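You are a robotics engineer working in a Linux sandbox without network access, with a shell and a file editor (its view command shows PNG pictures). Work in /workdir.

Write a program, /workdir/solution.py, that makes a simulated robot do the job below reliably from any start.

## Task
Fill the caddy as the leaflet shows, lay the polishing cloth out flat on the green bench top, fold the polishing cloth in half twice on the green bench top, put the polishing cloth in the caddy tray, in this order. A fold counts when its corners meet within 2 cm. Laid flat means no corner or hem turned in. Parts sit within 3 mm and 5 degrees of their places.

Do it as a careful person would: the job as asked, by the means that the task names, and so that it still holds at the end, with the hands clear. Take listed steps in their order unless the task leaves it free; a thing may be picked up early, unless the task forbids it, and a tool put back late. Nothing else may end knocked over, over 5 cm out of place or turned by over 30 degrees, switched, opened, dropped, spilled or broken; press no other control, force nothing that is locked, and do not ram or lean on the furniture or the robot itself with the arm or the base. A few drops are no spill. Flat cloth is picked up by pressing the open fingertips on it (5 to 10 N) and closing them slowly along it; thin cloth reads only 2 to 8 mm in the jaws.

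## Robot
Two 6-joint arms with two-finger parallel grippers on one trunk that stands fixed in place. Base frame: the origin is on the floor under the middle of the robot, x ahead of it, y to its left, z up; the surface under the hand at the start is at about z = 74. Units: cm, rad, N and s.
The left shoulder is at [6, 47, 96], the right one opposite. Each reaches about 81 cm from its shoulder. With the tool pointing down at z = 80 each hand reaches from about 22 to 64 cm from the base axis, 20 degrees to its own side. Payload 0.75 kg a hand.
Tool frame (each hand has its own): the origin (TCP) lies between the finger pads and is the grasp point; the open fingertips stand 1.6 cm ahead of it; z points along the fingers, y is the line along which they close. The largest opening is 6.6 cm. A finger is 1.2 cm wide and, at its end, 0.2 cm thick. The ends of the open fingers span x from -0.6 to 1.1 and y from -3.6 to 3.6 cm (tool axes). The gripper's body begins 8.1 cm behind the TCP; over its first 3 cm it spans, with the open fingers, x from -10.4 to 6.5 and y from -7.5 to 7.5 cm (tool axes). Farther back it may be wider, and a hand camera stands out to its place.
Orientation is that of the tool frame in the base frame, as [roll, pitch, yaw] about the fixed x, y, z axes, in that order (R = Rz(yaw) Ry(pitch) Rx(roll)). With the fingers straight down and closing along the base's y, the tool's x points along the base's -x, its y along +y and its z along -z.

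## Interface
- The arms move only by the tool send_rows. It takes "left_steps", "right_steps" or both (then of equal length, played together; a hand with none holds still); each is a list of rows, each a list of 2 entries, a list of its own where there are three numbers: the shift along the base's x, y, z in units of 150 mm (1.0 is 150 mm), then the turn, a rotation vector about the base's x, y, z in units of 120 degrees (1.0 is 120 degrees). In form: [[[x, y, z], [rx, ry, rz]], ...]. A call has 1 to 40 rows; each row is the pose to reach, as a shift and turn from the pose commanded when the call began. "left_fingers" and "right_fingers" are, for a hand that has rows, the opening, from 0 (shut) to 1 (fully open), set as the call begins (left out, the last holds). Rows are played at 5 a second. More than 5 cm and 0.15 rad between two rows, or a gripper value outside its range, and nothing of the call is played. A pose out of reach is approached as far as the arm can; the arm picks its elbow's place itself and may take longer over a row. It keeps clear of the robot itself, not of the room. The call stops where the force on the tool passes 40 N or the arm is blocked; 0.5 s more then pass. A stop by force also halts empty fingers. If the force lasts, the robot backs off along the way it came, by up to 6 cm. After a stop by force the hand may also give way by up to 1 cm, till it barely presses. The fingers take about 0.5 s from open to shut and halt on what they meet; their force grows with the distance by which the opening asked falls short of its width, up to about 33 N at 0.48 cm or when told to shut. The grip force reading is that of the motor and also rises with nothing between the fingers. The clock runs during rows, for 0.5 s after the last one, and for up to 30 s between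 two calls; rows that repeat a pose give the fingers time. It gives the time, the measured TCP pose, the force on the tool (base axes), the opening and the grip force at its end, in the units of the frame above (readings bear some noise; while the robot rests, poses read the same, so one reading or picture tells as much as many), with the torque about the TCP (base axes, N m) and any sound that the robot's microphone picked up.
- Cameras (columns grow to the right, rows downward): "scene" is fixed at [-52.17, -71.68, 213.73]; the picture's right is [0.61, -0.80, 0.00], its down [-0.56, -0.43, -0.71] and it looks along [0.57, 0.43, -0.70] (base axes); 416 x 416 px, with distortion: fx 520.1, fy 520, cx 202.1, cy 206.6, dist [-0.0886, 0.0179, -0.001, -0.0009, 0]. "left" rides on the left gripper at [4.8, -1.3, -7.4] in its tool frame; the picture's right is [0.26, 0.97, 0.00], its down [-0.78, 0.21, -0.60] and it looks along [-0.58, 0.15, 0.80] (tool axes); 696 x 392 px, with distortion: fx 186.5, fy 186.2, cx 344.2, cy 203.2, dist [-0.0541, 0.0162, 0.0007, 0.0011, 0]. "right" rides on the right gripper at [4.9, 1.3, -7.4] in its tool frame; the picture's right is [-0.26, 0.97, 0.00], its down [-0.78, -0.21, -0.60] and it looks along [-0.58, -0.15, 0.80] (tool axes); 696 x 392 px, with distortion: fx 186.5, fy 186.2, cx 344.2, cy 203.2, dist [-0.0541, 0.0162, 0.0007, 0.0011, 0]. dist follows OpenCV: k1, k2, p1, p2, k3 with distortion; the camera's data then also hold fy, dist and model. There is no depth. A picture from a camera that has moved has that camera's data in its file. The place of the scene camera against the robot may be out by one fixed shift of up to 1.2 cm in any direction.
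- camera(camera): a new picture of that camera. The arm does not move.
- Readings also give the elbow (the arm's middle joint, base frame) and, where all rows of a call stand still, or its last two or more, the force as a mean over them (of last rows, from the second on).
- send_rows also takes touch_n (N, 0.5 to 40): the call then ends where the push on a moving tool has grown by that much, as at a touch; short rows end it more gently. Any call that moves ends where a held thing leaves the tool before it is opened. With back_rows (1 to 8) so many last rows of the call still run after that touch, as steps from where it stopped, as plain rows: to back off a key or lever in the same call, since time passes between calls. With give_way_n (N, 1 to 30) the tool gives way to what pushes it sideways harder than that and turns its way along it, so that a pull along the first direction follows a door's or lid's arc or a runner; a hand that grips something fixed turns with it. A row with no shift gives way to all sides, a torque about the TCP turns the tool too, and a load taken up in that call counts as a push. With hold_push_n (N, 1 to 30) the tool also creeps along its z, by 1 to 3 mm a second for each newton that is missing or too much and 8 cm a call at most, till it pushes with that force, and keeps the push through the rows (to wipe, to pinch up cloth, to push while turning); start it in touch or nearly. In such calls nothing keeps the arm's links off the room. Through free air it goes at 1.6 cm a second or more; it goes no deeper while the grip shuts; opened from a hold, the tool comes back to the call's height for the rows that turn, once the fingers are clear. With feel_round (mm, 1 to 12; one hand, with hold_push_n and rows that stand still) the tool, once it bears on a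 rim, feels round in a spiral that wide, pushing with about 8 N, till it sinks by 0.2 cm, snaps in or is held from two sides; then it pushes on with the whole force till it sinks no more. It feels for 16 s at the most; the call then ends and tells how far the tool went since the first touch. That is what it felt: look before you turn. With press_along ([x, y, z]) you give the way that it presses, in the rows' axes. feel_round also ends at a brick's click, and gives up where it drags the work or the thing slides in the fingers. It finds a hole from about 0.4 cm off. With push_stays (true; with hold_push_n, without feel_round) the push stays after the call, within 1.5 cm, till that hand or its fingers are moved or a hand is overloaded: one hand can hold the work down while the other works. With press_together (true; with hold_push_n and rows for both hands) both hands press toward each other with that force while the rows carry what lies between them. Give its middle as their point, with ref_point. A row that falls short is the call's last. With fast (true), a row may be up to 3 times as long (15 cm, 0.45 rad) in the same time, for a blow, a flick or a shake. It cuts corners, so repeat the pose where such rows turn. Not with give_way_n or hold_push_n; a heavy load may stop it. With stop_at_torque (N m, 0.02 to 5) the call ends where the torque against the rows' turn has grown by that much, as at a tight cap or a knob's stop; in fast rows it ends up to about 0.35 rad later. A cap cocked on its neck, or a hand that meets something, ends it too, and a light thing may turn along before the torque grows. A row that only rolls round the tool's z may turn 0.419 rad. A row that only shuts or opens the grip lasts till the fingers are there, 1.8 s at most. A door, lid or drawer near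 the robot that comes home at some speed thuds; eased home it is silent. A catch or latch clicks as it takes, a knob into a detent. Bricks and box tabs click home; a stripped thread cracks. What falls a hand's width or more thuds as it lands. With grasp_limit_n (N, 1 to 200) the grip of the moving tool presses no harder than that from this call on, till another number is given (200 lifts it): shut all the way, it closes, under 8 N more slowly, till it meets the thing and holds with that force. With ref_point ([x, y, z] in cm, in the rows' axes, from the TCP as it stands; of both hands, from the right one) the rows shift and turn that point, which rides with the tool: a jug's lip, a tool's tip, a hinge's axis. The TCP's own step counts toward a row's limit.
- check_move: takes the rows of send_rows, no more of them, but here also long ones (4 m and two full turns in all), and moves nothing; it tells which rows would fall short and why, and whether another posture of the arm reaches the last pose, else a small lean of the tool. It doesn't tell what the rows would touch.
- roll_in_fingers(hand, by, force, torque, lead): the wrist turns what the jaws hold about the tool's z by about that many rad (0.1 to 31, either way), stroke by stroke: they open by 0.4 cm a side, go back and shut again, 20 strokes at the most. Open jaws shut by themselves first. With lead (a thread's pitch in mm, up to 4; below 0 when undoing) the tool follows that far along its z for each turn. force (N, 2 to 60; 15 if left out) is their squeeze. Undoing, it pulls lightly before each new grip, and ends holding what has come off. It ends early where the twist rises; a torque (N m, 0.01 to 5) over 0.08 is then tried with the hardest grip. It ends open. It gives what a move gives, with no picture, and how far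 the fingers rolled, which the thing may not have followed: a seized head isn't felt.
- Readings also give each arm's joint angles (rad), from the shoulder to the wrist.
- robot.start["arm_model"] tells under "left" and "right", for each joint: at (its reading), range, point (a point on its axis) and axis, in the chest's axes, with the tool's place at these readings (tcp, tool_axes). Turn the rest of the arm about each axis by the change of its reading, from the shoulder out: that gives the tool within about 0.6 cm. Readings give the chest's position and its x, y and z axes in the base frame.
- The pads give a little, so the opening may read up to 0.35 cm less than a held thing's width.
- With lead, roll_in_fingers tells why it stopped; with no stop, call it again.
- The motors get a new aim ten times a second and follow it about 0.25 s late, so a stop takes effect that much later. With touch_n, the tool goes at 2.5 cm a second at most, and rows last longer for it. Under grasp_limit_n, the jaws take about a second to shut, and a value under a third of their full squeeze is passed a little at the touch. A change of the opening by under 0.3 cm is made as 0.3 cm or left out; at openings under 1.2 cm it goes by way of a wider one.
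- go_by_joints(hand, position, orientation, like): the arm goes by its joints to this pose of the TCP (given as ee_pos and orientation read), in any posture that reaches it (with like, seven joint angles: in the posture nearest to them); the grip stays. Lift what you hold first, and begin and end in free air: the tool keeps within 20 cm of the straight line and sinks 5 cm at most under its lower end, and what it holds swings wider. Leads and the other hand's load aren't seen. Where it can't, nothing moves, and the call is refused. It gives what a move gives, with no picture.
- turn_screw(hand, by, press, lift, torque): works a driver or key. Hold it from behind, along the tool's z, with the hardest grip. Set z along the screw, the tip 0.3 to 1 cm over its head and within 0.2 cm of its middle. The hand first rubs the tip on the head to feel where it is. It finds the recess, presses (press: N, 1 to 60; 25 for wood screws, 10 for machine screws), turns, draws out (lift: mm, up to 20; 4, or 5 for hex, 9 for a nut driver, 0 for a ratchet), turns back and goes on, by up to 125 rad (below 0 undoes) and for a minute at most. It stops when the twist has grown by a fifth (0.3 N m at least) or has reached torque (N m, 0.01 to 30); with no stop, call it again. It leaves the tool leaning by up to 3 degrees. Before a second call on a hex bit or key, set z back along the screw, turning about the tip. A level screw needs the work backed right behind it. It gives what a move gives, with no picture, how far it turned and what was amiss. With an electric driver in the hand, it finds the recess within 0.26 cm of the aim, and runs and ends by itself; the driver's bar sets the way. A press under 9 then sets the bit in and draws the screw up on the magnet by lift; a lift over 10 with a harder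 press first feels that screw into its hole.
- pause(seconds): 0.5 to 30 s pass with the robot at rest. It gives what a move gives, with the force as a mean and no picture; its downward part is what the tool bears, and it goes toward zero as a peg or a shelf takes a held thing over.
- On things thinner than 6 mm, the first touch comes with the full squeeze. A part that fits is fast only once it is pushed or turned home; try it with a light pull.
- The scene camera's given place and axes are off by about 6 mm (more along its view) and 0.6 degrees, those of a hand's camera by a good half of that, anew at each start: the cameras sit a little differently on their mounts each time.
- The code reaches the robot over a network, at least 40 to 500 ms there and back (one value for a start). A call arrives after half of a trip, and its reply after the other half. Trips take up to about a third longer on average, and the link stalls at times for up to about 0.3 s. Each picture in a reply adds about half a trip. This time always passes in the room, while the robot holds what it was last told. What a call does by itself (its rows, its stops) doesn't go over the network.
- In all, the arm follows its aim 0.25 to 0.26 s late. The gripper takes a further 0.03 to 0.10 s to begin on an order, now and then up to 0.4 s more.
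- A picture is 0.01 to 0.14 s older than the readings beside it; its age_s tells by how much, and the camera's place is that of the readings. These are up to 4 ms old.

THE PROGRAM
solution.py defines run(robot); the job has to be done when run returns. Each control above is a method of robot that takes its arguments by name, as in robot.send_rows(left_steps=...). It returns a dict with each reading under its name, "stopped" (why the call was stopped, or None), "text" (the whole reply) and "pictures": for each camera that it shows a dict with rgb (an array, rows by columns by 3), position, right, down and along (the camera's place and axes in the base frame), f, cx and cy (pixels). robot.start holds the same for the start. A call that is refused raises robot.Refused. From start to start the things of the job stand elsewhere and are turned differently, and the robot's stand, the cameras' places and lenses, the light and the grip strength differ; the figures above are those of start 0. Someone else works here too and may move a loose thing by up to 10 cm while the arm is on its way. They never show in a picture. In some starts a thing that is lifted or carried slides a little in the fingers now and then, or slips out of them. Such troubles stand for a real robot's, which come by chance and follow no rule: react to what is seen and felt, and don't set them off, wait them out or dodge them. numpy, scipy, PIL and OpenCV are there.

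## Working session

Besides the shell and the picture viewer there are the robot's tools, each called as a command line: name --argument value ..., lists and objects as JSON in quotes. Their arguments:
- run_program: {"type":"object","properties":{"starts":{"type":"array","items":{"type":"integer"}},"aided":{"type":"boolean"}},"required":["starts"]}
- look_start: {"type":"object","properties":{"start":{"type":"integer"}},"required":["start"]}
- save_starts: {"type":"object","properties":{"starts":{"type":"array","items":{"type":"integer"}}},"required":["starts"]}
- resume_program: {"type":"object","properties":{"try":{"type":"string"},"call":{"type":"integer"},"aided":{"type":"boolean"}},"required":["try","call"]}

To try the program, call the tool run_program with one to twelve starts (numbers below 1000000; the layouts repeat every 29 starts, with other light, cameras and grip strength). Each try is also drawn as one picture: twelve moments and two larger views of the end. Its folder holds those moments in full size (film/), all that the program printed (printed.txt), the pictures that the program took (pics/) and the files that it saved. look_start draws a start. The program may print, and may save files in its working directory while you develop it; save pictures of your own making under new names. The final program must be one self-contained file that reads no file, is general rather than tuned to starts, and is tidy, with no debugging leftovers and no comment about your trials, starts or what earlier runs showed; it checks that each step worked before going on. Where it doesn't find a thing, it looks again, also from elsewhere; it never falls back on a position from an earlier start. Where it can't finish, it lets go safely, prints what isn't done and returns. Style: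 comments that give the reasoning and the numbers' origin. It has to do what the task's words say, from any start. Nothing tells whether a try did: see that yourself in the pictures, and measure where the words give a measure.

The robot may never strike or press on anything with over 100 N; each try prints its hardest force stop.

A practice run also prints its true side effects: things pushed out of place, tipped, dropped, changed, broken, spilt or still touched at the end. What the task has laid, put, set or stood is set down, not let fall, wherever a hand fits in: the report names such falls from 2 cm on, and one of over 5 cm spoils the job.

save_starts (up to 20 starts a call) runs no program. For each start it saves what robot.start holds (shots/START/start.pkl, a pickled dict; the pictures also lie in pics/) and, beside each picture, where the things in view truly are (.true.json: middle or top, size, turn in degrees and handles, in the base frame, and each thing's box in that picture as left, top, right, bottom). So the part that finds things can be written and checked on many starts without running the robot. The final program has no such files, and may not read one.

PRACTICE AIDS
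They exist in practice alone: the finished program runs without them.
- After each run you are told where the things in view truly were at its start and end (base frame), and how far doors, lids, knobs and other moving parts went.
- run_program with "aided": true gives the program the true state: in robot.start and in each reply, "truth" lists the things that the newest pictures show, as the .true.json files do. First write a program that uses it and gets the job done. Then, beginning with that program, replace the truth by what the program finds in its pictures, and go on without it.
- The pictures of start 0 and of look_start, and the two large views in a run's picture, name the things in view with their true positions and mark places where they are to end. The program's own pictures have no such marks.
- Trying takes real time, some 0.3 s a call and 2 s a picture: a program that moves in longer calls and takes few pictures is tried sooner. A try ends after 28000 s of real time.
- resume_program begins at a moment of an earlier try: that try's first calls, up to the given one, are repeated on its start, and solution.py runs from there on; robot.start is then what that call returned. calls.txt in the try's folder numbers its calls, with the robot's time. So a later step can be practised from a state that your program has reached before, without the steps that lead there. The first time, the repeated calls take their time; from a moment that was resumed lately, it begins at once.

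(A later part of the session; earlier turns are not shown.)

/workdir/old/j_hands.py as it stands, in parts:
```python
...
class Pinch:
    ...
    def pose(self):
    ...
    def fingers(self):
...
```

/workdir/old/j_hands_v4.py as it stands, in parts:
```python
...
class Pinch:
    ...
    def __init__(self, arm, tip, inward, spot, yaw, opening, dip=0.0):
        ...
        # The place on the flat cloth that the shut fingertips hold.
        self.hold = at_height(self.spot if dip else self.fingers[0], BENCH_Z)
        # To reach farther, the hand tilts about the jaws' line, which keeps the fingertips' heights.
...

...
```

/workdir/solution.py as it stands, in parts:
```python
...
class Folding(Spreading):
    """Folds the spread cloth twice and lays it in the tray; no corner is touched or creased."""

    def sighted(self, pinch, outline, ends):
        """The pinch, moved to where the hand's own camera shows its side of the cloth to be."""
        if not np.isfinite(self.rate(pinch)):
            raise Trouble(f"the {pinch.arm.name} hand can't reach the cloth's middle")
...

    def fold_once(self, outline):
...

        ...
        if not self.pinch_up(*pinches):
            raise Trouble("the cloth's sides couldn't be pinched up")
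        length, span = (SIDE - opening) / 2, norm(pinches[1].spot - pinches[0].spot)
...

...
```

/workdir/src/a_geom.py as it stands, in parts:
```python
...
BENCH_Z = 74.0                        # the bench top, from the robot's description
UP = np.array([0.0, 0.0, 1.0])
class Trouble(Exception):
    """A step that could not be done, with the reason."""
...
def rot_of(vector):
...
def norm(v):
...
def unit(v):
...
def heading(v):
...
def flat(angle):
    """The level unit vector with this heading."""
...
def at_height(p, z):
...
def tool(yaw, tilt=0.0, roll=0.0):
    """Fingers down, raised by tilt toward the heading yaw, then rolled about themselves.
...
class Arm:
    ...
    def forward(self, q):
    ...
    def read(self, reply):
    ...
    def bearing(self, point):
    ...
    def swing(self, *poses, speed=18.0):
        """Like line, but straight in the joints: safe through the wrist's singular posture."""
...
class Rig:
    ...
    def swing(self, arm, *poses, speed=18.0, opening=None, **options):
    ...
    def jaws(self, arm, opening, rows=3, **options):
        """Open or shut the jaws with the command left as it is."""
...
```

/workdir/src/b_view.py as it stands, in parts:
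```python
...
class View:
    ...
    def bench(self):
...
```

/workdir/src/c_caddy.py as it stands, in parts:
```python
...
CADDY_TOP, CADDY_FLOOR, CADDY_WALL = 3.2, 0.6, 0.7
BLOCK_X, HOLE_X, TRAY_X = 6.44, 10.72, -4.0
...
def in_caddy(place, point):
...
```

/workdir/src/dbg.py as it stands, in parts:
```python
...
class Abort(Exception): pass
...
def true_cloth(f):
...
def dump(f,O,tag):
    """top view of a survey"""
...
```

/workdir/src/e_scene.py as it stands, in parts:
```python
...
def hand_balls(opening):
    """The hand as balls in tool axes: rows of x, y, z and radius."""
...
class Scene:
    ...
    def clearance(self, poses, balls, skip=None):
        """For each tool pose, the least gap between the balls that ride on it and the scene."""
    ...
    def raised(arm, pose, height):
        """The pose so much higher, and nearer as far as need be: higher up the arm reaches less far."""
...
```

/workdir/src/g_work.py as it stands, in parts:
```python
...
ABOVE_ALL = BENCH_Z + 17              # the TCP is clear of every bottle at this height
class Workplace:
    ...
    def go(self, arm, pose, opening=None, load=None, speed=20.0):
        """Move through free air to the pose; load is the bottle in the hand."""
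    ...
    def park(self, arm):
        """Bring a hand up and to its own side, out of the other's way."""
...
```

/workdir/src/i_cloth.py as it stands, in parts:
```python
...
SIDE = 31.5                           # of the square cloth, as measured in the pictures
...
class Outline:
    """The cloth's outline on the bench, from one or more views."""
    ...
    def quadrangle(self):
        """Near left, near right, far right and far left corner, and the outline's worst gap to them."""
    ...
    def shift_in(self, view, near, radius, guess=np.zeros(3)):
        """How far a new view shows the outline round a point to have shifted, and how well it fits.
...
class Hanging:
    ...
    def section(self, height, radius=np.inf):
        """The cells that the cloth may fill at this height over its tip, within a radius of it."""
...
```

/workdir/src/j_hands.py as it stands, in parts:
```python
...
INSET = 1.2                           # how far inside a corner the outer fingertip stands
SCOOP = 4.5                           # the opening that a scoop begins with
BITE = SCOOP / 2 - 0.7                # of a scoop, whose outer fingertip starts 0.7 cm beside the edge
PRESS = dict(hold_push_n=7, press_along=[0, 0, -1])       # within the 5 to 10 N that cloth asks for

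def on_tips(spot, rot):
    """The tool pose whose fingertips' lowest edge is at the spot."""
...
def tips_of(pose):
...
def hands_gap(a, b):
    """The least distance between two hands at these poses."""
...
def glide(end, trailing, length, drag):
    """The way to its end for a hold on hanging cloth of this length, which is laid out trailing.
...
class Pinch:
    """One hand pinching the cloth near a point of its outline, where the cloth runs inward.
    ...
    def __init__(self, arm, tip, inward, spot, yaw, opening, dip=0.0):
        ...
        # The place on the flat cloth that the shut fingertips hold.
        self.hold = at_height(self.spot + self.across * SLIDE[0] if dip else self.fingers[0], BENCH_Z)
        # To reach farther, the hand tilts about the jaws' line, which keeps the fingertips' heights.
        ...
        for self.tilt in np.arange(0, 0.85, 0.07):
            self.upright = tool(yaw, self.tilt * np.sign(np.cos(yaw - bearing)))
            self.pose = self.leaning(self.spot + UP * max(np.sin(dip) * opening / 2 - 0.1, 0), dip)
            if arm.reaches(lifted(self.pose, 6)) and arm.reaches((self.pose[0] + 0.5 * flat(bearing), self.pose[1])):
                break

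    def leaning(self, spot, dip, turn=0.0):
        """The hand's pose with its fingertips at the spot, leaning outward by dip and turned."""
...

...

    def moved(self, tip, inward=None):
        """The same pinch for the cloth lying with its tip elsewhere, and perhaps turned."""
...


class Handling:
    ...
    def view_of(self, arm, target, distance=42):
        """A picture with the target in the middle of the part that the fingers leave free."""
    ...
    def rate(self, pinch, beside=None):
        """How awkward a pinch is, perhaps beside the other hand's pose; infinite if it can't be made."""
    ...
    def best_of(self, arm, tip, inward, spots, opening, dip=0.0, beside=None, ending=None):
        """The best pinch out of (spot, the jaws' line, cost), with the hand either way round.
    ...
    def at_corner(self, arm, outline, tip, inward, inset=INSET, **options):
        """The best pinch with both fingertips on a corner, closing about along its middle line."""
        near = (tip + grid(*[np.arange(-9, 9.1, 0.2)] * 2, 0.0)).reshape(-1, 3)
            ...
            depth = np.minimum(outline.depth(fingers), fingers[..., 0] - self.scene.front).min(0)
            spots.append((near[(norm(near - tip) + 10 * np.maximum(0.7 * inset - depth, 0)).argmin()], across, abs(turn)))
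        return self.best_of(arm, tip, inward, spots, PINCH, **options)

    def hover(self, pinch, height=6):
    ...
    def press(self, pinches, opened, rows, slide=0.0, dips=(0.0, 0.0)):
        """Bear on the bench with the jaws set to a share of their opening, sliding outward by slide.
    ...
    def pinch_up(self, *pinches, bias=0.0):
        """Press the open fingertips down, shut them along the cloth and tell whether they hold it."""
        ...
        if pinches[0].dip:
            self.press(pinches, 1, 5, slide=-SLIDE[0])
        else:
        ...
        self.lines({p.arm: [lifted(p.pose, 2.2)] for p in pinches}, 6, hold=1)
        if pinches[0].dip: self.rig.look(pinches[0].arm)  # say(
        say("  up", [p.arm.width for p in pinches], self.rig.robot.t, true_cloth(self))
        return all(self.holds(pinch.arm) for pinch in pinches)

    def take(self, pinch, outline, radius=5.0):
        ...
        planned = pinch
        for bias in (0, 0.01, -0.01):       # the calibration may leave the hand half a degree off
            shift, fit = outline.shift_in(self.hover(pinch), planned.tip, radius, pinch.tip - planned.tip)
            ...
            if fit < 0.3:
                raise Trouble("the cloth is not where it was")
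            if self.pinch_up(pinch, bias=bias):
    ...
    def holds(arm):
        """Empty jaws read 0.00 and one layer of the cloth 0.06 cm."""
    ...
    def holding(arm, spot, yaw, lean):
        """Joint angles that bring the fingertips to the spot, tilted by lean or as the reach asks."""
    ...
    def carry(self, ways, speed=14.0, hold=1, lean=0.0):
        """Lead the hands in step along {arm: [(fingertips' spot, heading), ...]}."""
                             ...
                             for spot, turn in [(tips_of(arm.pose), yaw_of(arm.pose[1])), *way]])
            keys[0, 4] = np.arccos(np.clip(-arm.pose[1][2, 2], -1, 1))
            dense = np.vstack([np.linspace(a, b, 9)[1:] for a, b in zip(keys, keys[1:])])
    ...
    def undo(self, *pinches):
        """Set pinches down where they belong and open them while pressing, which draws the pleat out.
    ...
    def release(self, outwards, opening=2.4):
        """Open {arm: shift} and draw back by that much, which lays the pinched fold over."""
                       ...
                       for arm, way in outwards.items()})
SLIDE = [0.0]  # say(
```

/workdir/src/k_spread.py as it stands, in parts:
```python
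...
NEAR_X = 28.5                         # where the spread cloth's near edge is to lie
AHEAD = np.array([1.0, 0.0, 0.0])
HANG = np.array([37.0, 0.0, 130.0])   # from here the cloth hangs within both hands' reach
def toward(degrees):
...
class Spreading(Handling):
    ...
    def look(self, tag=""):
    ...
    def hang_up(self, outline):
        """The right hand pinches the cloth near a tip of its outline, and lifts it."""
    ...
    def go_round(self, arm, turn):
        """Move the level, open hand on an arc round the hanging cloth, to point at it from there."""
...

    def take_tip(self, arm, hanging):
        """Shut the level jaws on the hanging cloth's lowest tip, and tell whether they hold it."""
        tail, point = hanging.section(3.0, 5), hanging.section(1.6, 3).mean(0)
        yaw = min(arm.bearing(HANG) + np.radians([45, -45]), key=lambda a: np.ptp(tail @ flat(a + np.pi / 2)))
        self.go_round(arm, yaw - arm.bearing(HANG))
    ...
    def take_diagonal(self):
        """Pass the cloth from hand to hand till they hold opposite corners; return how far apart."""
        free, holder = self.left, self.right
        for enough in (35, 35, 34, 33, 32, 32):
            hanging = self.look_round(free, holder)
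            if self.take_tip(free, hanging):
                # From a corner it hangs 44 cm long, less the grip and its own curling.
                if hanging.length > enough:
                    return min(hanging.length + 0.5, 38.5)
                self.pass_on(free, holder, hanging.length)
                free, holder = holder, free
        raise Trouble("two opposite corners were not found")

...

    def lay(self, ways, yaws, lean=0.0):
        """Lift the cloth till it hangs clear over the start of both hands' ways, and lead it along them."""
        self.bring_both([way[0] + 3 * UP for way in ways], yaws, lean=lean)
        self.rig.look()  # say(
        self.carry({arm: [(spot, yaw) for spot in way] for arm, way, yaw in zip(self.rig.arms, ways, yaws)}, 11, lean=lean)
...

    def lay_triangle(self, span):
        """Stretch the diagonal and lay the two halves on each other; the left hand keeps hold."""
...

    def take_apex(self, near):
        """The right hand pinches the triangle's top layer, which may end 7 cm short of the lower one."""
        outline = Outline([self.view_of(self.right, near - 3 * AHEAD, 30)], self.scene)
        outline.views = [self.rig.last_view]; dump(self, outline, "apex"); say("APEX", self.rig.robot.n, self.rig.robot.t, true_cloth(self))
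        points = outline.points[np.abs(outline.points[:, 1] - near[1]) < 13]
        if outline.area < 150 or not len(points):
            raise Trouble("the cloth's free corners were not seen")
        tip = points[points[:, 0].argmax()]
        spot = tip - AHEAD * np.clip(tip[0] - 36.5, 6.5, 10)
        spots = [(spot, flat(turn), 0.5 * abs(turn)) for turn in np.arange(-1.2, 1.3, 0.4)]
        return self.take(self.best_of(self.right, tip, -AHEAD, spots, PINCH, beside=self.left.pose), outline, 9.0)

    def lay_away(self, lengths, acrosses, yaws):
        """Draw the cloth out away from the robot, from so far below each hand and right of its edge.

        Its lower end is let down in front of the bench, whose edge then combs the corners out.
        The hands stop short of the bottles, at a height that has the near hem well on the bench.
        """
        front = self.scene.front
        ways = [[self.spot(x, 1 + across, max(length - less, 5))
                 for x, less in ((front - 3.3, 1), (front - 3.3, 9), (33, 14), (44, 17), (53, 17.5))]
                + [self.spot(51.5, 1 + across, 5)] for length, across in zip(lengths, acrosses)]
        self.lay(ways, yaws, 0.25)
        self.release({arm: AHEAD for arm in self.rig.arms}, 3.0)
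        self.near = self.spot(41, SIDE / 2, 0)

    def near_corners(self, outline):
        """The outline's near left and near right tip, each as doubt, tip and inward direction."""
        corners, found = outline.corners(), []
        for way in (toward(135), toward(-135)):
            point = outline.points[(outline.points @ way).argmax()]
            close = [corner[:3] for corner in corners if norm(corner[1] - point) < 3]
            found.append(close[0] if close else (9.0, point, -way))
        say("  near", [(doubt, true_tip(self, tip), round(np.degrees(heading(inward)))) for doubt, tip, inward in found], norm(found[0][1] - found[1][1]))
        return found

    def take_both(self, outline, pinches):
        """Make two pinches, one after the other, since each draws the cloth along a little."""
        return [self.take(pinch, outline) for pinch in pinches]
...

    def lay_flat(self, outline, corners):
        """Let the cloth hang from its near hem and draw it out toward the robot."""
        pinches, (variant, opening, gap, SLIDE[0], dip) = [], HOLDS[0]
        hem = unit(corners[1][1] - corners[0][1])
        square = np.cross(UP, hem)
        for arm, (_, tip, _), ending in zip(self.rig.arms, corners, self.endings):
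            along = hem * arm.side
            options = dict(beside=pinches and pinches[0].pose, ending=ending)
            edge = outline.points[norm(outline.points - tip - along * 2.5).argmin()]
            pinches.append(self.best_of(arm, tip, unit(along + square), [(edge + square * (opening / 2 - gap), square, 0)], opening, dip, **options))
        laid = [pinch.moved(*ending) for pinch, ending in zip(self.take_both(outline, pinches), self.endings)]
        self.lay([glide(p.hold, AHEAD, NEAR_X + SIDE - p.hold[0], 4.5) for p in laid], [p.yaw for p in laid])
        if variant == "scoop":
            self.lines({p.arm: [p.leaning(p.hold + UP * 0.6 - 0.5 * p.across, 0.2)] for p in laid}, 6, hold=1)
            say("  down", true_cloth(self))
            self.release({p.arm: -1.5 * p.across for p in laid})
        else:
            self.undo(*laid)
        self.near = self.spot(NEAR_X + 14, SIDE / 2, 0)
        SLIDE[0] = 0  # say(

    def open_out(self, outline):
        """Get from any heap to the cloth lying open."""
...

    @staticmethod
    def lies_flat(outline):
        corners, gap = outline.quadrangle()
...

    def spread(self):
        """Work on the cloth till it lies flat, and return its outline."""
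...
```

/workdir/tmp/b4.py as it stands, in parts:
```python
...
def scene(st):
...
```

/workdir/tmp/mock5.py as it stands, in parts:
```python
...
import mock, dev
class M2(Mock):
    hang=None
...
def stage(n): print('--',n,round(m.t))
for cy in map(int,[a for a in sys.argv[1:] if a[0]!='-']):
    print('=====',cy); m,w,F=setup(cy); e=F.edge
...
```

```bash
cd /workdir; python3 - <<'EOF'
import re
def sub(f,a,b,n=1):
    s=open(f).read(); assert s.count(a)>=1,(f,a); open(f,'w').write(s.replace(a,b) if n==0 else s.replace(a,b,n))
J='src/j_hands.py'
sub(J,'''SCOOP = 4.5                           # the opening that a scoop begins with
BITE = SCOOP / 2 - 0.7                # of a scoop, whose outer fingertip starts 0.7 cm beside the edge
''','''SCOOP = 4.5                           # the opening that a scoop begins with
BIASES = (0.0, -0.012, 0.012)         # the calibration may leave the hand half a degree off level
''')
sub(J,"self.hold = at_height(self.spot + self.across * SLIDE[0] if dip else self.fingers[0], BENCH_Z)","self.hold = at_height(self.spot if dip else self.fingers[0], BENCH_Z)")
sub(J,'''            self.upright = tool(yaw, self.tilt * np.sign(np.cos(yaw - bearing)))
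            self.pose = self.leaning(self.spot + UP * max(np.sin(dip) * opening / 2 - 0.1, 0), dip)
''','''            rot = rot_of(np.cross(self.across, UP) * dip) @ tool(yaw, self.tilt * np.sign(np.cos(yaw - bearing)))
            self.pose = on_tips(self.spot + UP * max(np.sin(dip) * opening / 2 - 0.1, 0), rot)
''')
s=open(J).read()
a=s.index("    def leaning("); b=s.index("    def moved(")
s=s[:a]+s[b:]
s=s.replace("SLIDE = [0.0]  # say(\n","")
open(J,'w').write(s)
sub(J,'''closing about along its middle line."""''','''best closing along a hem.

        Along the cloth's diagonal, the fingertips often slide over it.
        """''')
sub(J,"across, abs(turn)))\n        return self.best_of(arm, tip, inward, spots, PINCH, **options)","across, abs(abs(turn) - 0.8)))\n        return self.best_of(arm, tip, inward, spots, PINCH, **options)")
sub(J,"self.press(pinches, 1, 5, slide=-SLIDE[0])","self.press(pinches, 1, 5)")
sub(J,"        if pinches[0].dip: self.rig.look(pinches[0].arm)  # say(\n","        if pinches[0].dip: [self.rig.look(p.arm) for p in pinches]  # say(\n")
sub(J,"for bias in (0, 0.01, -0.01):       # the calibration may leave the hand half a degree off","for bias in BIASES:")
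sub(J,"keys[0, 4] = np.arccos(np.clip(-arm.pose[1][2, 2], -1, 1))","keys[0, 4] = max(np.arccos(np.clip(-arm.pose[1][2, 2], -1, 1)), lean)")

K='src/k_spread.py'
sub(K,'''    def take_tip(self, arm, hanging):
        """Shut the level jaws on the hanging cloth's lowest tip, and tell whether they hold it."""
        tail, point = hanging.section(3.0, 5), hanging.section(1.6, 3).mean(0)
''','''    def take_tip(self, arm, hanging, height):
        """Shut the level jaws so high above the hanging cloth's tip, and tell whether they hold it."""
        tail, point = hanging.section(height + 1.4, 5), hanging.section(height, 3).mean(0)
''')
sub(K,'''        free, holder = self.left, self.right
        for enough in (35, 35, 34, 33, 32, 32):
            hanging = self.look_round(free, holder)
            if self.take_tip(free, hanging):
                # From a corner it hangs 44 cm long, less the grip and its own curling.
                if hanging.length > enough:
                    return min(hanging.length + 0.5, 38.5)
                self.pass_on(free, holder, hanging.length)
                free, holder = holder, free
        raise''','''        free, holder, misses = self.left, self.right, 0
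        for enough in (35, 35, 34, 33, 32, 32):
            hanging = self.look_round(free, holder)
            if not self.take_tip(free, hanging, 2.5 if misses else 1.6):
                # Turned another way, it shows another outline.
                misses += 1
                yaw = holder.bearing(HANG) - holder.side * (0.5 if misses % 2 else 2.3)
                self.carry({holder: [(tips_of(holder.pose), yaw)]}, hold=5)
            elif hanging.length > enough:     # from a corner it hangs 44 cm, less the grip and its curling
                return min(hanging.length + (-0.4 if misses else 0.5), 38.5)
            else:
                self.pass_on(free, holder, hanging.length)
                free, holder, misses = holder, free, 0
        raise''')
sub(K,'''    def lay(self, ways, yaws, lean=0.0):
        """Lift the cloth till it hangs clear over the start of both hands' ways, and lead it along them."""
        self.bring_both([way[0] + 3 * UP for way in ways], yaws, lean=lean)
''','''    def lay(self, ways, yaws, lean=0.0, above=3.0):
        """Lift the cloth till it hangs clear above the start of both hands' ways, and lead it along them."""
        self.bring_both([way[0] + above * UP for way in ways], yaws, lean=lean)
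''')
s=open(K).read()
a=s.index("    def take_apex("); b=s.index("    def near_corners(")
s=s[:a]+'''    def take_apex(self, near):
        """The right hand pinches the triangle's top layer, which may end 7 cm short of the lower one."""
        pinch = None
        for depth in (0, 9, 6.5):
            if pinch:
                self.undo(pinch)
            outline = Outline([self.view_of(self.right, near - 3 * AHEAD, 30)], self.scene)
            outline.views = [self.rig.last_view]; dump(self, outline, "apex"); say("APEX", depth, self.rig.robot.n, self.rig.robot.t, true_cloth(self))
            points = outline.points[np.abs(outline.points[:, 1] - near[1]) < 13]
            if outline.area < 150 or not len(points):
                raise Trouble("the cloth's free corners were not seen")
            tip = points[points[:, 0].argmax()]
            if depth:
                spot = tip - AHEAD * np.clip(tip[0] - 36.5, 6.5, depth)
                spots = [(spot, flat(turn), abs(abs(turn) - 0.8)) for turn in np.arange(-1.2, 1.3, 0.4)]
                pinch = self.best_of(self.right, tip, -AHEAD, spots, PINCH, beside=self.left.pose)
            else:
                pinch = self.at_corner(self.right, outline, tip, -AHEAD, beside=self.left.pose)
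            pinch = self.take(pinch, outline, 9.0)
            if self.right.width < 0.29:       # a pleat of one layer reads up to 0.27 cm
                break
        return pinch

    def lay_away(self, lengths, acrosses, yaws):
        """Draw the cloth out away from the robot, from so far below each hand and right of its edge.

        Its lower end is let down in front of the bench, whose edge then combs the corners out.
        The hands stay above the bottles till the near hem is well on the bench, and sink short of them.
        """
        front = self.scene.front
        ways = [[self.spot(x, 1 + across, max(length - less, 10))
                 for x, less in ((front - 3.3, 1), (front - 3.3, 9), (33, 14), (44, 17), (56.5, 17.5))]
                + [self.spot(52.5, 1 + across, 5.5)] for length, across in zip(lengths, acrosses)]
        self.lay(ways, yaws, 0.25)
        self.release({arm: 0 * AHEAD for arm in self.rig.arms}, 3.0)
        self.near = self.spot(43, SIDE / 2, 0)

'''+s[b:]
a=s.index("    def lay_flat("); b=s.index("    @staticmethod\n    def lies_flat")
s=s[:a]+'''    def lay_flat(self, outline, corners):
        """Let the cloth hang from its near hem and draw it out toward the robot."""
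        pinches, hem = [], unit(corners[1][1] - corners[0][1])
        square = np.cross(UP, hem)
        for arm, (_, tip, _), ending in zip(self.rig.arms, corners, self.endings):
            # Square to the hem and 2.5 cm from the corner, a pleat can be drawn out again.
            edge = outline.points[norm(outline.points - tip - hem * arm.side * 2.5).argmin()]
            pinches.append(self.best_of(arm, tip, unit(hem * arm.side + square), [(edge + square * (PINCH / 2 + 1), square, 0)],
                                        PINCH, beside=pinches and pinches[0].pose, ending=ending))
        laid = [pinch.moved(*ending) for pinch, ending in zip(self.take_both(outline, pinches), self.endings)]
        self.lay([glide(p.hold, AHEAD, NEAR_X + SIDE - p.hold[0], 4.5) for p in laid], [p.yaw for p in laid])
        self.undo(*laid)
        self.near = self.spot(NEAR_X + 14, SIDE / 2, 0)

    def open_out(self, outline):
        """Get from any heap to the cloth lying open."""
        self.hang_up(outline)
        pinch = self.take_apex(self.lay_triangle(self.take_diagonal()))
        span = max(norm(tips_of(self.left.pose) - tips_of(self.right.pose)), 22)
        self.lay_away([SIDE - 2, SIDE - 0.7 * norm(pinch.hold - pinch.tip)], [2, 1.5 + span], (-np.pi / 2, pinch.yaw))

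'''+s[b:]
a=s.index("    def spread(")
s=s[:a]+'''    def spread(self, outline):
        """Work on the cloth till it lies flat, and return its outline."""
        troubles = 0
        for _ in range(14):
            if self.lies_flat(outline):
                return outline
            if self.rig.robot.t > LIMIT[0]: raise Abort("late")  # say(
            corners = self.near_corners(outline)
            apart = norm(corners[0][1] - corners[1][1])
            try:
                if outline.area < 0.55 * SIDE ** 2 or not 18 < apart < SIDE + 2 or troubles > 1:
                    last = "open_out"  # say(
                    self.open_out(outline)
                elif not troubles and apart > SIDE - 1.5 and all(
                        doubt < 1.6 and tip[0] > self.scene.front + 1 for doubt, tip, _ in corners):
                    last = "lay_flat"  # say(
                    self.lay_flat(outline, corners)
                else:
                    last = "turn_round"  # say(
                    self.turn_round(outline, corners)
                troubles = 0
            except Trouble as trouble:
                say("TROUBLE", last, trouble); last = "let_go"
                troubles += 1
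                self.let_go()
            outline = self.look(last)
        raise Trouble("the cloth wouldn't lie flat")

    def let_go(self):
        """After a mishap: lower what is still held onto the bench, open the jaws and rise."""
        holders = [arm for arm in self.rig.arms if self.holds(arm)]
        # One hand is enough to lower the cloth, and two might pull against each other.
        for arm in sorted(self.rig.arms, key=lambda arm: arm in holders[-1:]):
            if arm in holders[-1:] and tips_of(arm.pose)[2] > BENCH_Z + 4:
                # It is lifted clear of the caddy and the bench's edge, and let down on free bench.
                self.near = self.spot(42, 16 - 3 * arm.side, 3)
                spots = [at_height(0.7 * tips_of(arm.pose) + 0.3 * HANG, 118), at_height(self.near, 118), self.near]
                try:
                    self.carry({arm: [(spot, arm.bearing(spot)) for spot in spots]}, 16)
                except Trouble:
                    pass
            self.rig.jaws(arm, 4.0)
            if arm.pose[0][2] < ABOVE_ALL:
                self.rig.swing(arm, self.scene.raised(arm, arm.pose, ABOVE_ALL - arm.pose[0][2]), speed=12)
            self.work.park(arm)
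LIMIT = [1e9]  # say(
'''
open(K,'w').write(s)
EOF
cat > src/l_fold.py <<'EOF'


# ---------------------------------------------------------------- folding the cloth

# How far each hand leans outward as it scoops. The left one has thin hems to get under, so the
# right one, at the first fold, leans as far as it takes to keep their bodies apart.
DIPS = (0.17, 0.36)
LEAN = 0.45                           # keeps the hands apart as they carry the folded cloth


class Folding(Spreading):
    """Folds the spread cloth twice and lays it in the tray; no corner is touched or creased.

    Both hands lift the cloth by the ends of the line that it is to be folded along. Its halves
    then hang side by side, and are drawn out on each other.
    """

    def sighted(self, pinch, outline, ends):
        """The pinch, moved to where the hand's own camera shows its side of the cloth to be."""
        if not np.isfinite(self.rate(pinch)):
            raise Trouble(f"the {pinch.arm.name} hand can't reach the cloth's side")
        view = self.hover(pinch, 8)
        shifts, fits = zip(*(outline.shift_in(view, end, 13.0) for end in ends))
        aside = outline.shift_in(view, pinch.tip, 6.0)[0] @ pinch.inward
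        say("  sighted", pinch.arm.name, self.rig.robot.n, shifts[0][:2], shifts[1][:2], aside, fits, pinch.spot, np.degrees(pinch.tilt))
        if fits[1] < 0.5 or norm(shifts[1]) > 2:
            raise Trouble("the cloth is not where it was")
        # Only a hand that closes along the side has both its ends in view.
        line = unit(ends[1] - ends[0])
        along = 0 if pinch.dip else np.mean(shifts, axis=0) @ line
        return pinch.moved(pinch.tip + line * along + pinch.inward * aside)

    def take_sides(self, outline, pinches):
        """Make a pinch on the left and on the right side at once, so that neither drags the cloth."""
        corners = outline.quadrangle()[0]
        pinches = [self.sighted(pinches[i], outline, corners[[i, 3 - i]]) for i in (1, 0)][::-1]
        empty = pinches
        for bias in BIASES:
            if self.pinch_up(*empty, bias=bias):
                return pinches
            empty = [pinch for pinch in pinches if not self.holds(pinch.arm)]
            for pinch in empty:
                self.rig.jaws(pinch.arm, pinch.opening)
        raise Trouble("the cloth's sides couldn't be pinched up")

    def scoop_sides(self, outline, share):
        """Scoop up all layers of both sides, this share of the way from the near end to the far one."""
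        corners, pinches = outline.quadrangle()[0], []
        places = corners[[0, 1]] + share * (corners[[3, 2]] - corners[[0, 1]])
        line = unit(corners[2:].sum(0) - corners[:2].sum(0))
        for arm, place, dip in zip(self.rig.arms, places, DIPS):
            inward = np.cross(line, UP) * arm.side
            abreast = outline.points[np.abs((outline.points - place) @ line) < 1.0]
            edge = place + inward * ((abreast - place) @ inward).min()
            # The outer fingertip starts 0.6 cm beside the edge.
            pinches.append(Pinch(arm, edge, inward, edge + inward * (np.cos(dip) * SCOOP / 2 - 0.6), heading(line), SCOOP, dip))
        say("  scoop", share, [p.spot for p in pinches], hands_gap(pinches[0].pose, pinches[1].pose))
        pinches = self.take_sides(outline, pinches)
        return norm(pinches[1].spot - pinches[0].spot)

    def fold_once(self, outline):
        """Fold along the side hems' middles, to a strip along x with the fold on the right."""
        corners = outline.quadrangle()[0]
        middles = [far + unit(near - far) * SIDE / 2 for near, far in (corners[[0, 3]], corners[[1, 2]])]
        line = unit(middles[1] - middles[0])
        left, right = self.take_sides(outline, [
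            Pinch(arm, middle, line * arm.side, middle + line * arm.side * 1.4, heading(line), SCOOP)
            for arm, middle in zip(self.rig.arms, middles)])
        length, way = (SIDE - SCOOP) / 2, toward(90)
        ends = [np.array([NEAR_X + along, min(self.edge - 1, 0.5) - length - 0.5, BENCH_Z])
                for along in (0, norm(right.spot - left.spot))]
        self.lay([glide(end, way, length, 3) + [end + 0.9 * UP] for end in ends], (0, 0))
        self.release({arm: -3 * way for arm in self.rig.arms})
        self.near = (ends[0] + ends[1]) / 2 + 6 * way

    def fold_again(self, outline):
        """Fold the strip across its middle, to a square with that fold toward the robot."""
        # The upper half has to go round the fingertips' width, so it is made a little longer.
        span, length = self.scoop_sides(outline, 0.5 + SHIFT[0] / SIDE), SIDE / 2 - 0.8
        middle = at_height([32.5, min(outline.middle[1], self.edge - 9)], BENCH_Z)
        ends = [middle + toward(90) * arm.side * span / 2 for arm in self.rig.arms]
        self.lay([glide(end, AHEAD, length, 3) + [end + 1.0 * UP] for end in ends], (0, 0), LEAN)
        self.release({arm: 2.2 * toward(115 * arm.side) for arm in self.rig.arms}, 2.0)
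        self.near = middle + 7 * AHEAD

    def put_in_tray(self, outline):
        """Take the square by the ends of its last fold and draw it out in the tray."""
        span, length = self.scoop_sides(outline, 0.11), SIDE / 2 - 2
        self.carry({arm: [(at_height(tips_of(arm.pose) + AHEAD * ahead, BENCH_Z + up), 0) for ahead, up in ((2, 8), (9, 20))]
                    for arm in self.rig.arms}, 10, lean=LEAN)
        caddy = self.scene.caddy
        # With the caddy far to the left, the right hand only just reaches the tray's right side.
        aside = -np.clip(0.15 * (caddy[1] - 19), 0, 1.3)
        ends = [in_caddy(caddy, (TRAY_X - length / 2, aside + arm.side * span / 2, CADDY_FLOOR)) for arm in self.rig.arms]
        ways = np.array([glide(end, flat(caddy[2]), length, 1.5) + [end + 1.2 * UP] for end in ends])
        ways[..., 0] = np.minimum(ways[..., 0], self.right.shoulder[0] + np.sqrt(80 ** 2 - (ends[1] - self.right.shoulder)[1] ** 2))
        for arm, way in zip(self.rig.arms, ways):
            for spot in way:
                while self.scene.clearance([arm.forward(self.holding(arm, spot, caddy[2], LEAN))], hand_balls(1.6))[0] < 0.4:
                    spot[2] += 0.2
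        say("  tray", ways[:, -1])
        self.lay(ways, (caddy[2], caddy[2]), LEAN, 6.0)
        self.release({arm: 0.7 * toward(150 * arm.side) for arm in self.rig.arms}, 1.6)
SHIFT = [0.4]  # say(
EOF
cat > tmp/mock6.py <<'EOF'
from mock import *
import mock, dev
src=open('/workdir/tmp/mock5.py').read(); exec(src[src.index('class M2'):src.index('for cy in map')])
for cy in map(int,[a for a in sys.argv[1:] if a[0]!='-']):
    print('=====',cy); m,w,F=setup(cy); e=F.edge
    def tri(*a): m.poly=poly((29,e-1),(29,e-41),(52,e-21))
    hooked(m,F,'lay_triangle',tri)
    def nxt(*a):
        if len(m.hang)>1: m.hang=m.hang[1:]
    hooked(m,F,'pass_on',nxt)
    for k,hang in enumerate(([37],[28,41])[:3*ALL]):
        m.hang=hang; m.poly=poly((47,cy-42),(40,cy-49),(38,cy-58),(50,cy-63),(56,cy-53),(53,cy-48))
        if k:
            tt=F.take_tip; n=[0]
            def take_tip(arm,h,z):
                n[0]+=1
                if n[0] in(1,2,4,5): F.go_round(arm,0); return False
                return tt(arm,h,z)
            F.take_tip=take_tip; tk=F.take
            def take(*a):
                p=tk(*a); F.right.width=.35; return p
            F.take=take
        stage('open_out'); t=time.time(); O=F.look('x'); F.open_out(O); print('cpu',time.time()-t)
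        if k: F.take=tk
    m.hang=None
    for v in['flat','turn'][:4*ALL]:
      for P in (poly((29,e-1),(29,e-32.5),(55,e-30),(55,e-3)),poly((35,e-5),(29.1,e-36),(55,e-37),(55,e-8)),poly((30,e+1),(37,e-29.5),(55,e-30),(55,e-1)))+((poly((34,e-1),(28,e-7),(24,e-32),(55,e-32),(55,e-2)),poly((30,e-12),(30,e-31),(55,e-32),(55,e-8))) if v=='turn' else ()):
        stage(v); m.poly=P; O=F.look('a')
        try: (F.turn_round if v=='turn' else F.lay_flat)(O,F.near_corners(O))
        except Trouble as t: print('TROUBLE',t); F.let_go()
    stage('fold1'); m.poly=rect(28.5,60,e,e-31.5); O=F.look('f'); F.fold_once(O); y=min(e-1,.5)
    for x,dy in((27,0),(28.5,-1.5)):
        stage('fold2'); m.poly=rect(x,x+31.5,y+dy,y+dy-15.3); O=F.look('1'); F.fold_again(O)
    for x in(30.5,32):
        stage('tray'); m.poly=rect(x,x+15.5,y,y-15.3); O=F.look('2'); F.put_in_tray(O); stage('end')
    if ALL:
      for arm in F.rig.arms:
        stage('let_go'); F.work.park(F.left); F.work.park(F.right); F.work.go(arm,(np.array([30,arm.side*3,100.]),tool(arm.bearing([30,0,0]),.3)),opening=.2); F.let_go()
EOF
cd tmp; time python3 mock6.py 14 19 29 2>&1 | cut -c1-220
```

```text
===== 14
-- open_out 4
cpu 2.4242591857910156
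-- open_out 101
cpu 5.660791397094727
-- flat 349
-- flat 409
-- flat 468
-- turn 523
-- turn 578
-- turn 634
-- turn 685
-- turn 742
TROUBLE the left hand can't reach [ 52. -16.  84.]
-- fold1 813
-- fold2 856
-- fold2 899
-- tray 940
-- end 983
-- tray 983
-- end 1026
-- let_go 1026
-- let_go 1058
===== 19
-- open_out 4
cpu 2.1667985916137695
-- open_out 100
cpu 5.187411069869995
-- flat 347
-- flat 405
-- flat 464
-- turn 520
-- turn 574
-- turn 628
-- turn 680
  MOCK hands 1.4 [ 34.9  -17.57  90.87]
-- turn 736
TROUBLE the right hand can't reach the cloth at [ 30. -28.]
-- fold1 758
-- fold2 800
-- fold2 840
-- tray 881
-- end 923
-- tray 923
-- end 964
-- let_go 964
-- let_go 998
===== 29
-- open_out 4
cpu 2.4182217121124268
-- open_out 100
cpu 5.540642023086548
-- flat 346
-- flat 405
-- flat 464
-- turn 519
-- turn 574
-- turn 628
-- turn 679
  MOCK hands 1.4 [ 34.9  -17.57  90.87]
-- turn 735
TROUBLE the right hand can't reach the cloth at [ 30. -28.]
-- fold1 757
-- fold2 799
-- fold2 840
-- tray 880
Traceback (most recent call last):
  File "/workdir/tmp/mock6.py", line 35, in <module>
    stage('tray'); m.poly=rect(x,x+15.5,y,y-15.3); O=F.look('2'); F.put_in_tray(O); stage('end')
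                                                                  ~~~~~~~~~~~~~^^^
  File "/workdir/src/l_fold.py", line 99, in put_in_tray
    while self.scene.clearance([arm.forward(self.holding(arm, spot, caddy[2], LEAN))], hand_balls(1.6))[0] < 0.4:
                                            ~~~~~~~~~~~~^^^^^^^^^^^^^^^^^^^^^^^^^^^
  File "/workdir/src/j_hands.py", line 252, in holding
    raise Trouble(f"the {arm.name} hand can't reach {np.round(spot)}")
dev.Trouble: the right hand can't reach [47. 22. 89.]
real	1m15.251s
user	1m14.945s
sys	0m1.234s
```

```bash
cd /workdir; grep -h -B3 "TROUBLE.*reach" runs/025_start*/log.txt | cut -c1-230; echo; grep -h -B1 "^  turn" runs/025_start*/log.txt | cut -c1-200; cd tmp; python3 - <<'EOF'
from mock import *
m,w,F=setup(29)
for z in (78,84,89,95):
    for r in np.arange(83,70,-.25):
        try: F.holding(F.right,at_height(F.right.shoulder+r*flat(1.0),z),0,.45); print(z,r); break
        except Trouble: pass
EOF
```

```text
  laid T[[50.5,1.7,6.5],[26.8,-0.6,0.1],[26.7,-23.2,0.1],[53.7,-21.1,0.1]] open 0.7 top 80.8
LOOK open_out 139 373.9 3 0.74 [25.74, 26.36, 30.44, 25.24] 1.67 T[[56.6,-2.1,0.1],[26.8,-0.6,0.1],[26.7,-23.2,0.1],[53.7,-21.2,0.1]] open 0.74 top 77.6
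  near [[0.64, 'c1 [0.3, -0.6]', -43], [0.91, 'c2 [0.8, -3.9]', 49]] 25.88
TROUBLE the right hand can't reach the cloth at [ 28. -27.]
LOOK let_go 150 396.0 3 0.74 [25.79, 26.42, 30.43, 25.26] 1.65 T[[56.6,-2.1,0.1],[26.8,-0.6,0.1],[26.7,-23.2,0.1],[53.7,-21.2,0.1]] open 0.74 top 77.6
  near [[0.66, 'c1 [0.3, -0.6]', -43], [0.84, 'c2 [0.7, -3.9]', 48]] 25.89
TROUBLE the right hand can't reach the cloth at [ 27. -27.]
--
  laid T[[27.2,-1.7,0.1],[50.7,1.4,5.7],[57.5,-21.3,0.1],[28.9,-26.5,0.1]] open 0.68 top 80.4
LOOK open_out 82 210.7 2 0.68 [23.27, 27.51, 30.37, 22.58] 1.76 T[[27.2,-1.7,0.1],[53.0,0.5,0.1],[57.5,-21.4,0.1],[28.9,-26.5,0.1]] open 0.69 top 79.5
  near [[0.41, 'c0 [-0.6, -0.7]', -44], [1.93, 'c3 [-0.7, -3.2]', 47]] 27.25
TROUBLE the right hand can't reach the cloth at [ 28. -30.]
LOOK let_go 91 225.5 2 0.68 [23.51, 28.02, 30.45, 22.31] 1.8 T[[27.2,-1.7,0.1],[53.0,0.5,0.1],[57.5,-21.4,0.1],[28.9,-26.5,0.1]] open 0.69 top 79.5
  near [[0.45, 'c0 [-0.4, -0.8]', -44], [1.08, 'c3 [0.2, -3.2]', 57]] 27.35
TROUBLE the right hand can't reach the cloth at [ 29. -30.]
--
  laid T[[50.0,2.3,2.2],[27.3,3.1,0.1],[31.6,-16.1,0.1],[53.7,-24.8,2.0]] open 0.65 top 79.4
LOOK turn_round 171 420.2 1 0.63 [21.91, 24.21, 25.91, 28.15] 1.27 T[[48.7,1.8,0.3],[27.5,3.2,0.1],[31.6,-16.1,0.1],[51.7,-24.7,2.3]] open 0.63 top 79.2
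  near [[0.53, 'c1 [-0.7, -0.9]', -42], [2.1, 'c2 [-3.1, -5.3]', 54]] 23.72
TROUBLE the right hand can't reach the cloth at [ 28. -21.]
LOOK let_go 180 435.9 2 0.64 [22.29, 24.5, 25.77, 27.96] 1.29 T[[48.7,1.8,0.3],[27.5,3.2,0.1],[31.6,-16.1,0.1],[51.7,-24.7,2.3]] open 0.63 top 79.2
  near [[0.59, 'c1 [-0.9, -0.7]', -42], [1.88, 'c2 [-3.2, -5.2]', 52]] 23.83
TROUBLE the right hand can't reach the cloth at [ 28. -21.]
--
TROUBLE the cloth couldn't be pinched up
LOOK let_go 248 532.6 3 0.7 [27.59, 19.85, 31.66, 28.83] 2.15 T[[52.8,2.9,0.1],[34.4,-4.1,1.0],[25.9,-26.9,0.2],[55.4,-21.0,0.1]] open 0.7 top 77.1
  near [[9.0, 'c1 [-7.5, -4.4]', -45], [1.36, 'c2 [-0.1, 0.1]', 53]] 18.29
TROUBLE the right hand can't reach the cloth at [ 26. -27.]
--
  laid T[[27.8,-22.2,0.2],[30.1,-0.6,1.5],[50.4,1.0,7.2],[55.8,-25.8,0.1]] open 0.67 top 81.6
LOOK open_out 155 393.1 3 0.68 [25.27, 26.12, 28.34, 23.29] 1.78 T[[27.8,-22.2,0.2],[30.2,-0.6,1.5],[53.1,0.5,0.7],[55.4,-26.1,0.1]] open 0.69 top 78.3
  near [[1.78, 'c1 [-1.4, -0.0]', -44], [1.07, 'c0 [0.2, -4.3]', 50]] 25.84
TROUBLE the right hand can't reach the cloth at [ 28. -26.]
LOOK let_go 164 410.4 2 0.68 [25.48, 26.2, 28.26, 23.24] 1.77 T[[27.8,-22.2,0.2],[30.2,-0.6,1.5],[53.1,0.5,0.7],[55.4,-26.1,0.1]] open 0.69 top 78.3
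  near [[1.99, 'c1 [-1.7, -0.7]', -32], [0.89, 'c0 [0.2, -4.7]', 53]] 25.63
TROUBLE the right hand can't reach the cloth at [ 28. -27.]

  near [[0.36, 'c0 [-0.4, -0.8]', -25], [9.0, 'c3 [-2.2, -5.2]', 45]] 21.6
  turn -68.25 [26.56, 26.25] [2.41, 21.41]
--
  near [[0.68, 'c1 [-0.3, -0.4]', -45], [0.46, 'c2 [-0.5, -0.0]', 51]] 31.17
  turn -91.83 [27.03, 26.82] [3.05, 28.22]
--
  near [[0.51, 'c0 [-0.7, -0.1]', -42], [1.34, 'c3 [-0.8, -0.4]', 41]] 31.04
  turn -86.89 [27.3, 26.84] [2.97, 28.22]
--
  near [[1.7, 'c0 [-0.1, -0.4]', -49], [1.15, 'c3 [-0.6, -0.4]', 44]] 29.75
  turn -85.16 [25.91, 26.84] [4.86, 28.78]
--
  near [[0.52, 'c3 [-0.6, 0.2]', -40], [0.61, 'c2 [-1.1, 0.7]', 59]] 30.61
  turn -87.28 [26.34, 26.74] [2.16, 26.89]
--
  near [[4.46, 'c0 [0.2, -0.2]', 1], [0.7, 'c1 [-0.2, -0.1]', 42]] 23.28
  turn -88.74 [25.93, 26.28] [11.31, 29.38]
--
  near [[1.28, 'c3 [-0.1, -0.7]', -36], [0.57, 'c2 [-0.4, -0.2]', 57]] 30.77
  turn -77.11 [26.22, 27.17] [3.74, 28.53]
--
  near [[0.54, 'c0 [0.0, -0.6]', -39], [1.22, 'c1 [-0.6, -0.5]', 48]] 30.47
  turn -82.77 [27.31, 27.15] [3.01, 27.62]
--
  near [[0.76, 'c1 [-0.8, 0.2]', -52], [0.49, 'c2 [-0.5, -0.1]', 49]] 31.34
  turn -95.36 [27.45, 26.35] [3.15, 28.05]
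--
  near [[1.06, 'c3 [-0.1, -0.7]', -41], [0.45, 'c2 [-0.3, -0.7]', 58]] 31.19
  turn -91.66 [26.07, 25.39] [1.56, 27.84]
--
  near [[0.67, 'c0 [-0.1, -0.4]', -53], [0.62, 'c1 [-0.1, -0.3]', 38]] 30.89
  turn -99.34 [27.14, 30.28] [3.74, 28.02]
--
  near [[1.55, 'c1 [-1.4, -0.1]', -38], [1.48, 'c2 [-0.4, -1.5]', 54]] 28.72
  turn -90.89 [27.14, 26.01] [5.54, 28.64]
--
  near [[0.92, 'c0 [-0.4, -0.4]', -52], [1.49, 'c3 [-0.5, -0.1]', 36]] 30.79
  turn -98.5 [27.28, 26.61] [3.18, 28.1]
--
  near [[0.97, 'c0 [-0.5, 0.5]', -44], [0.78, 'c3 [-0.5, 0.4]', 41]] 30.35
  turn -84.79 [27.57, 26.74] [4.62, 29.0]
78 74.25
84 77.25
89 79.0
95 80.25
```

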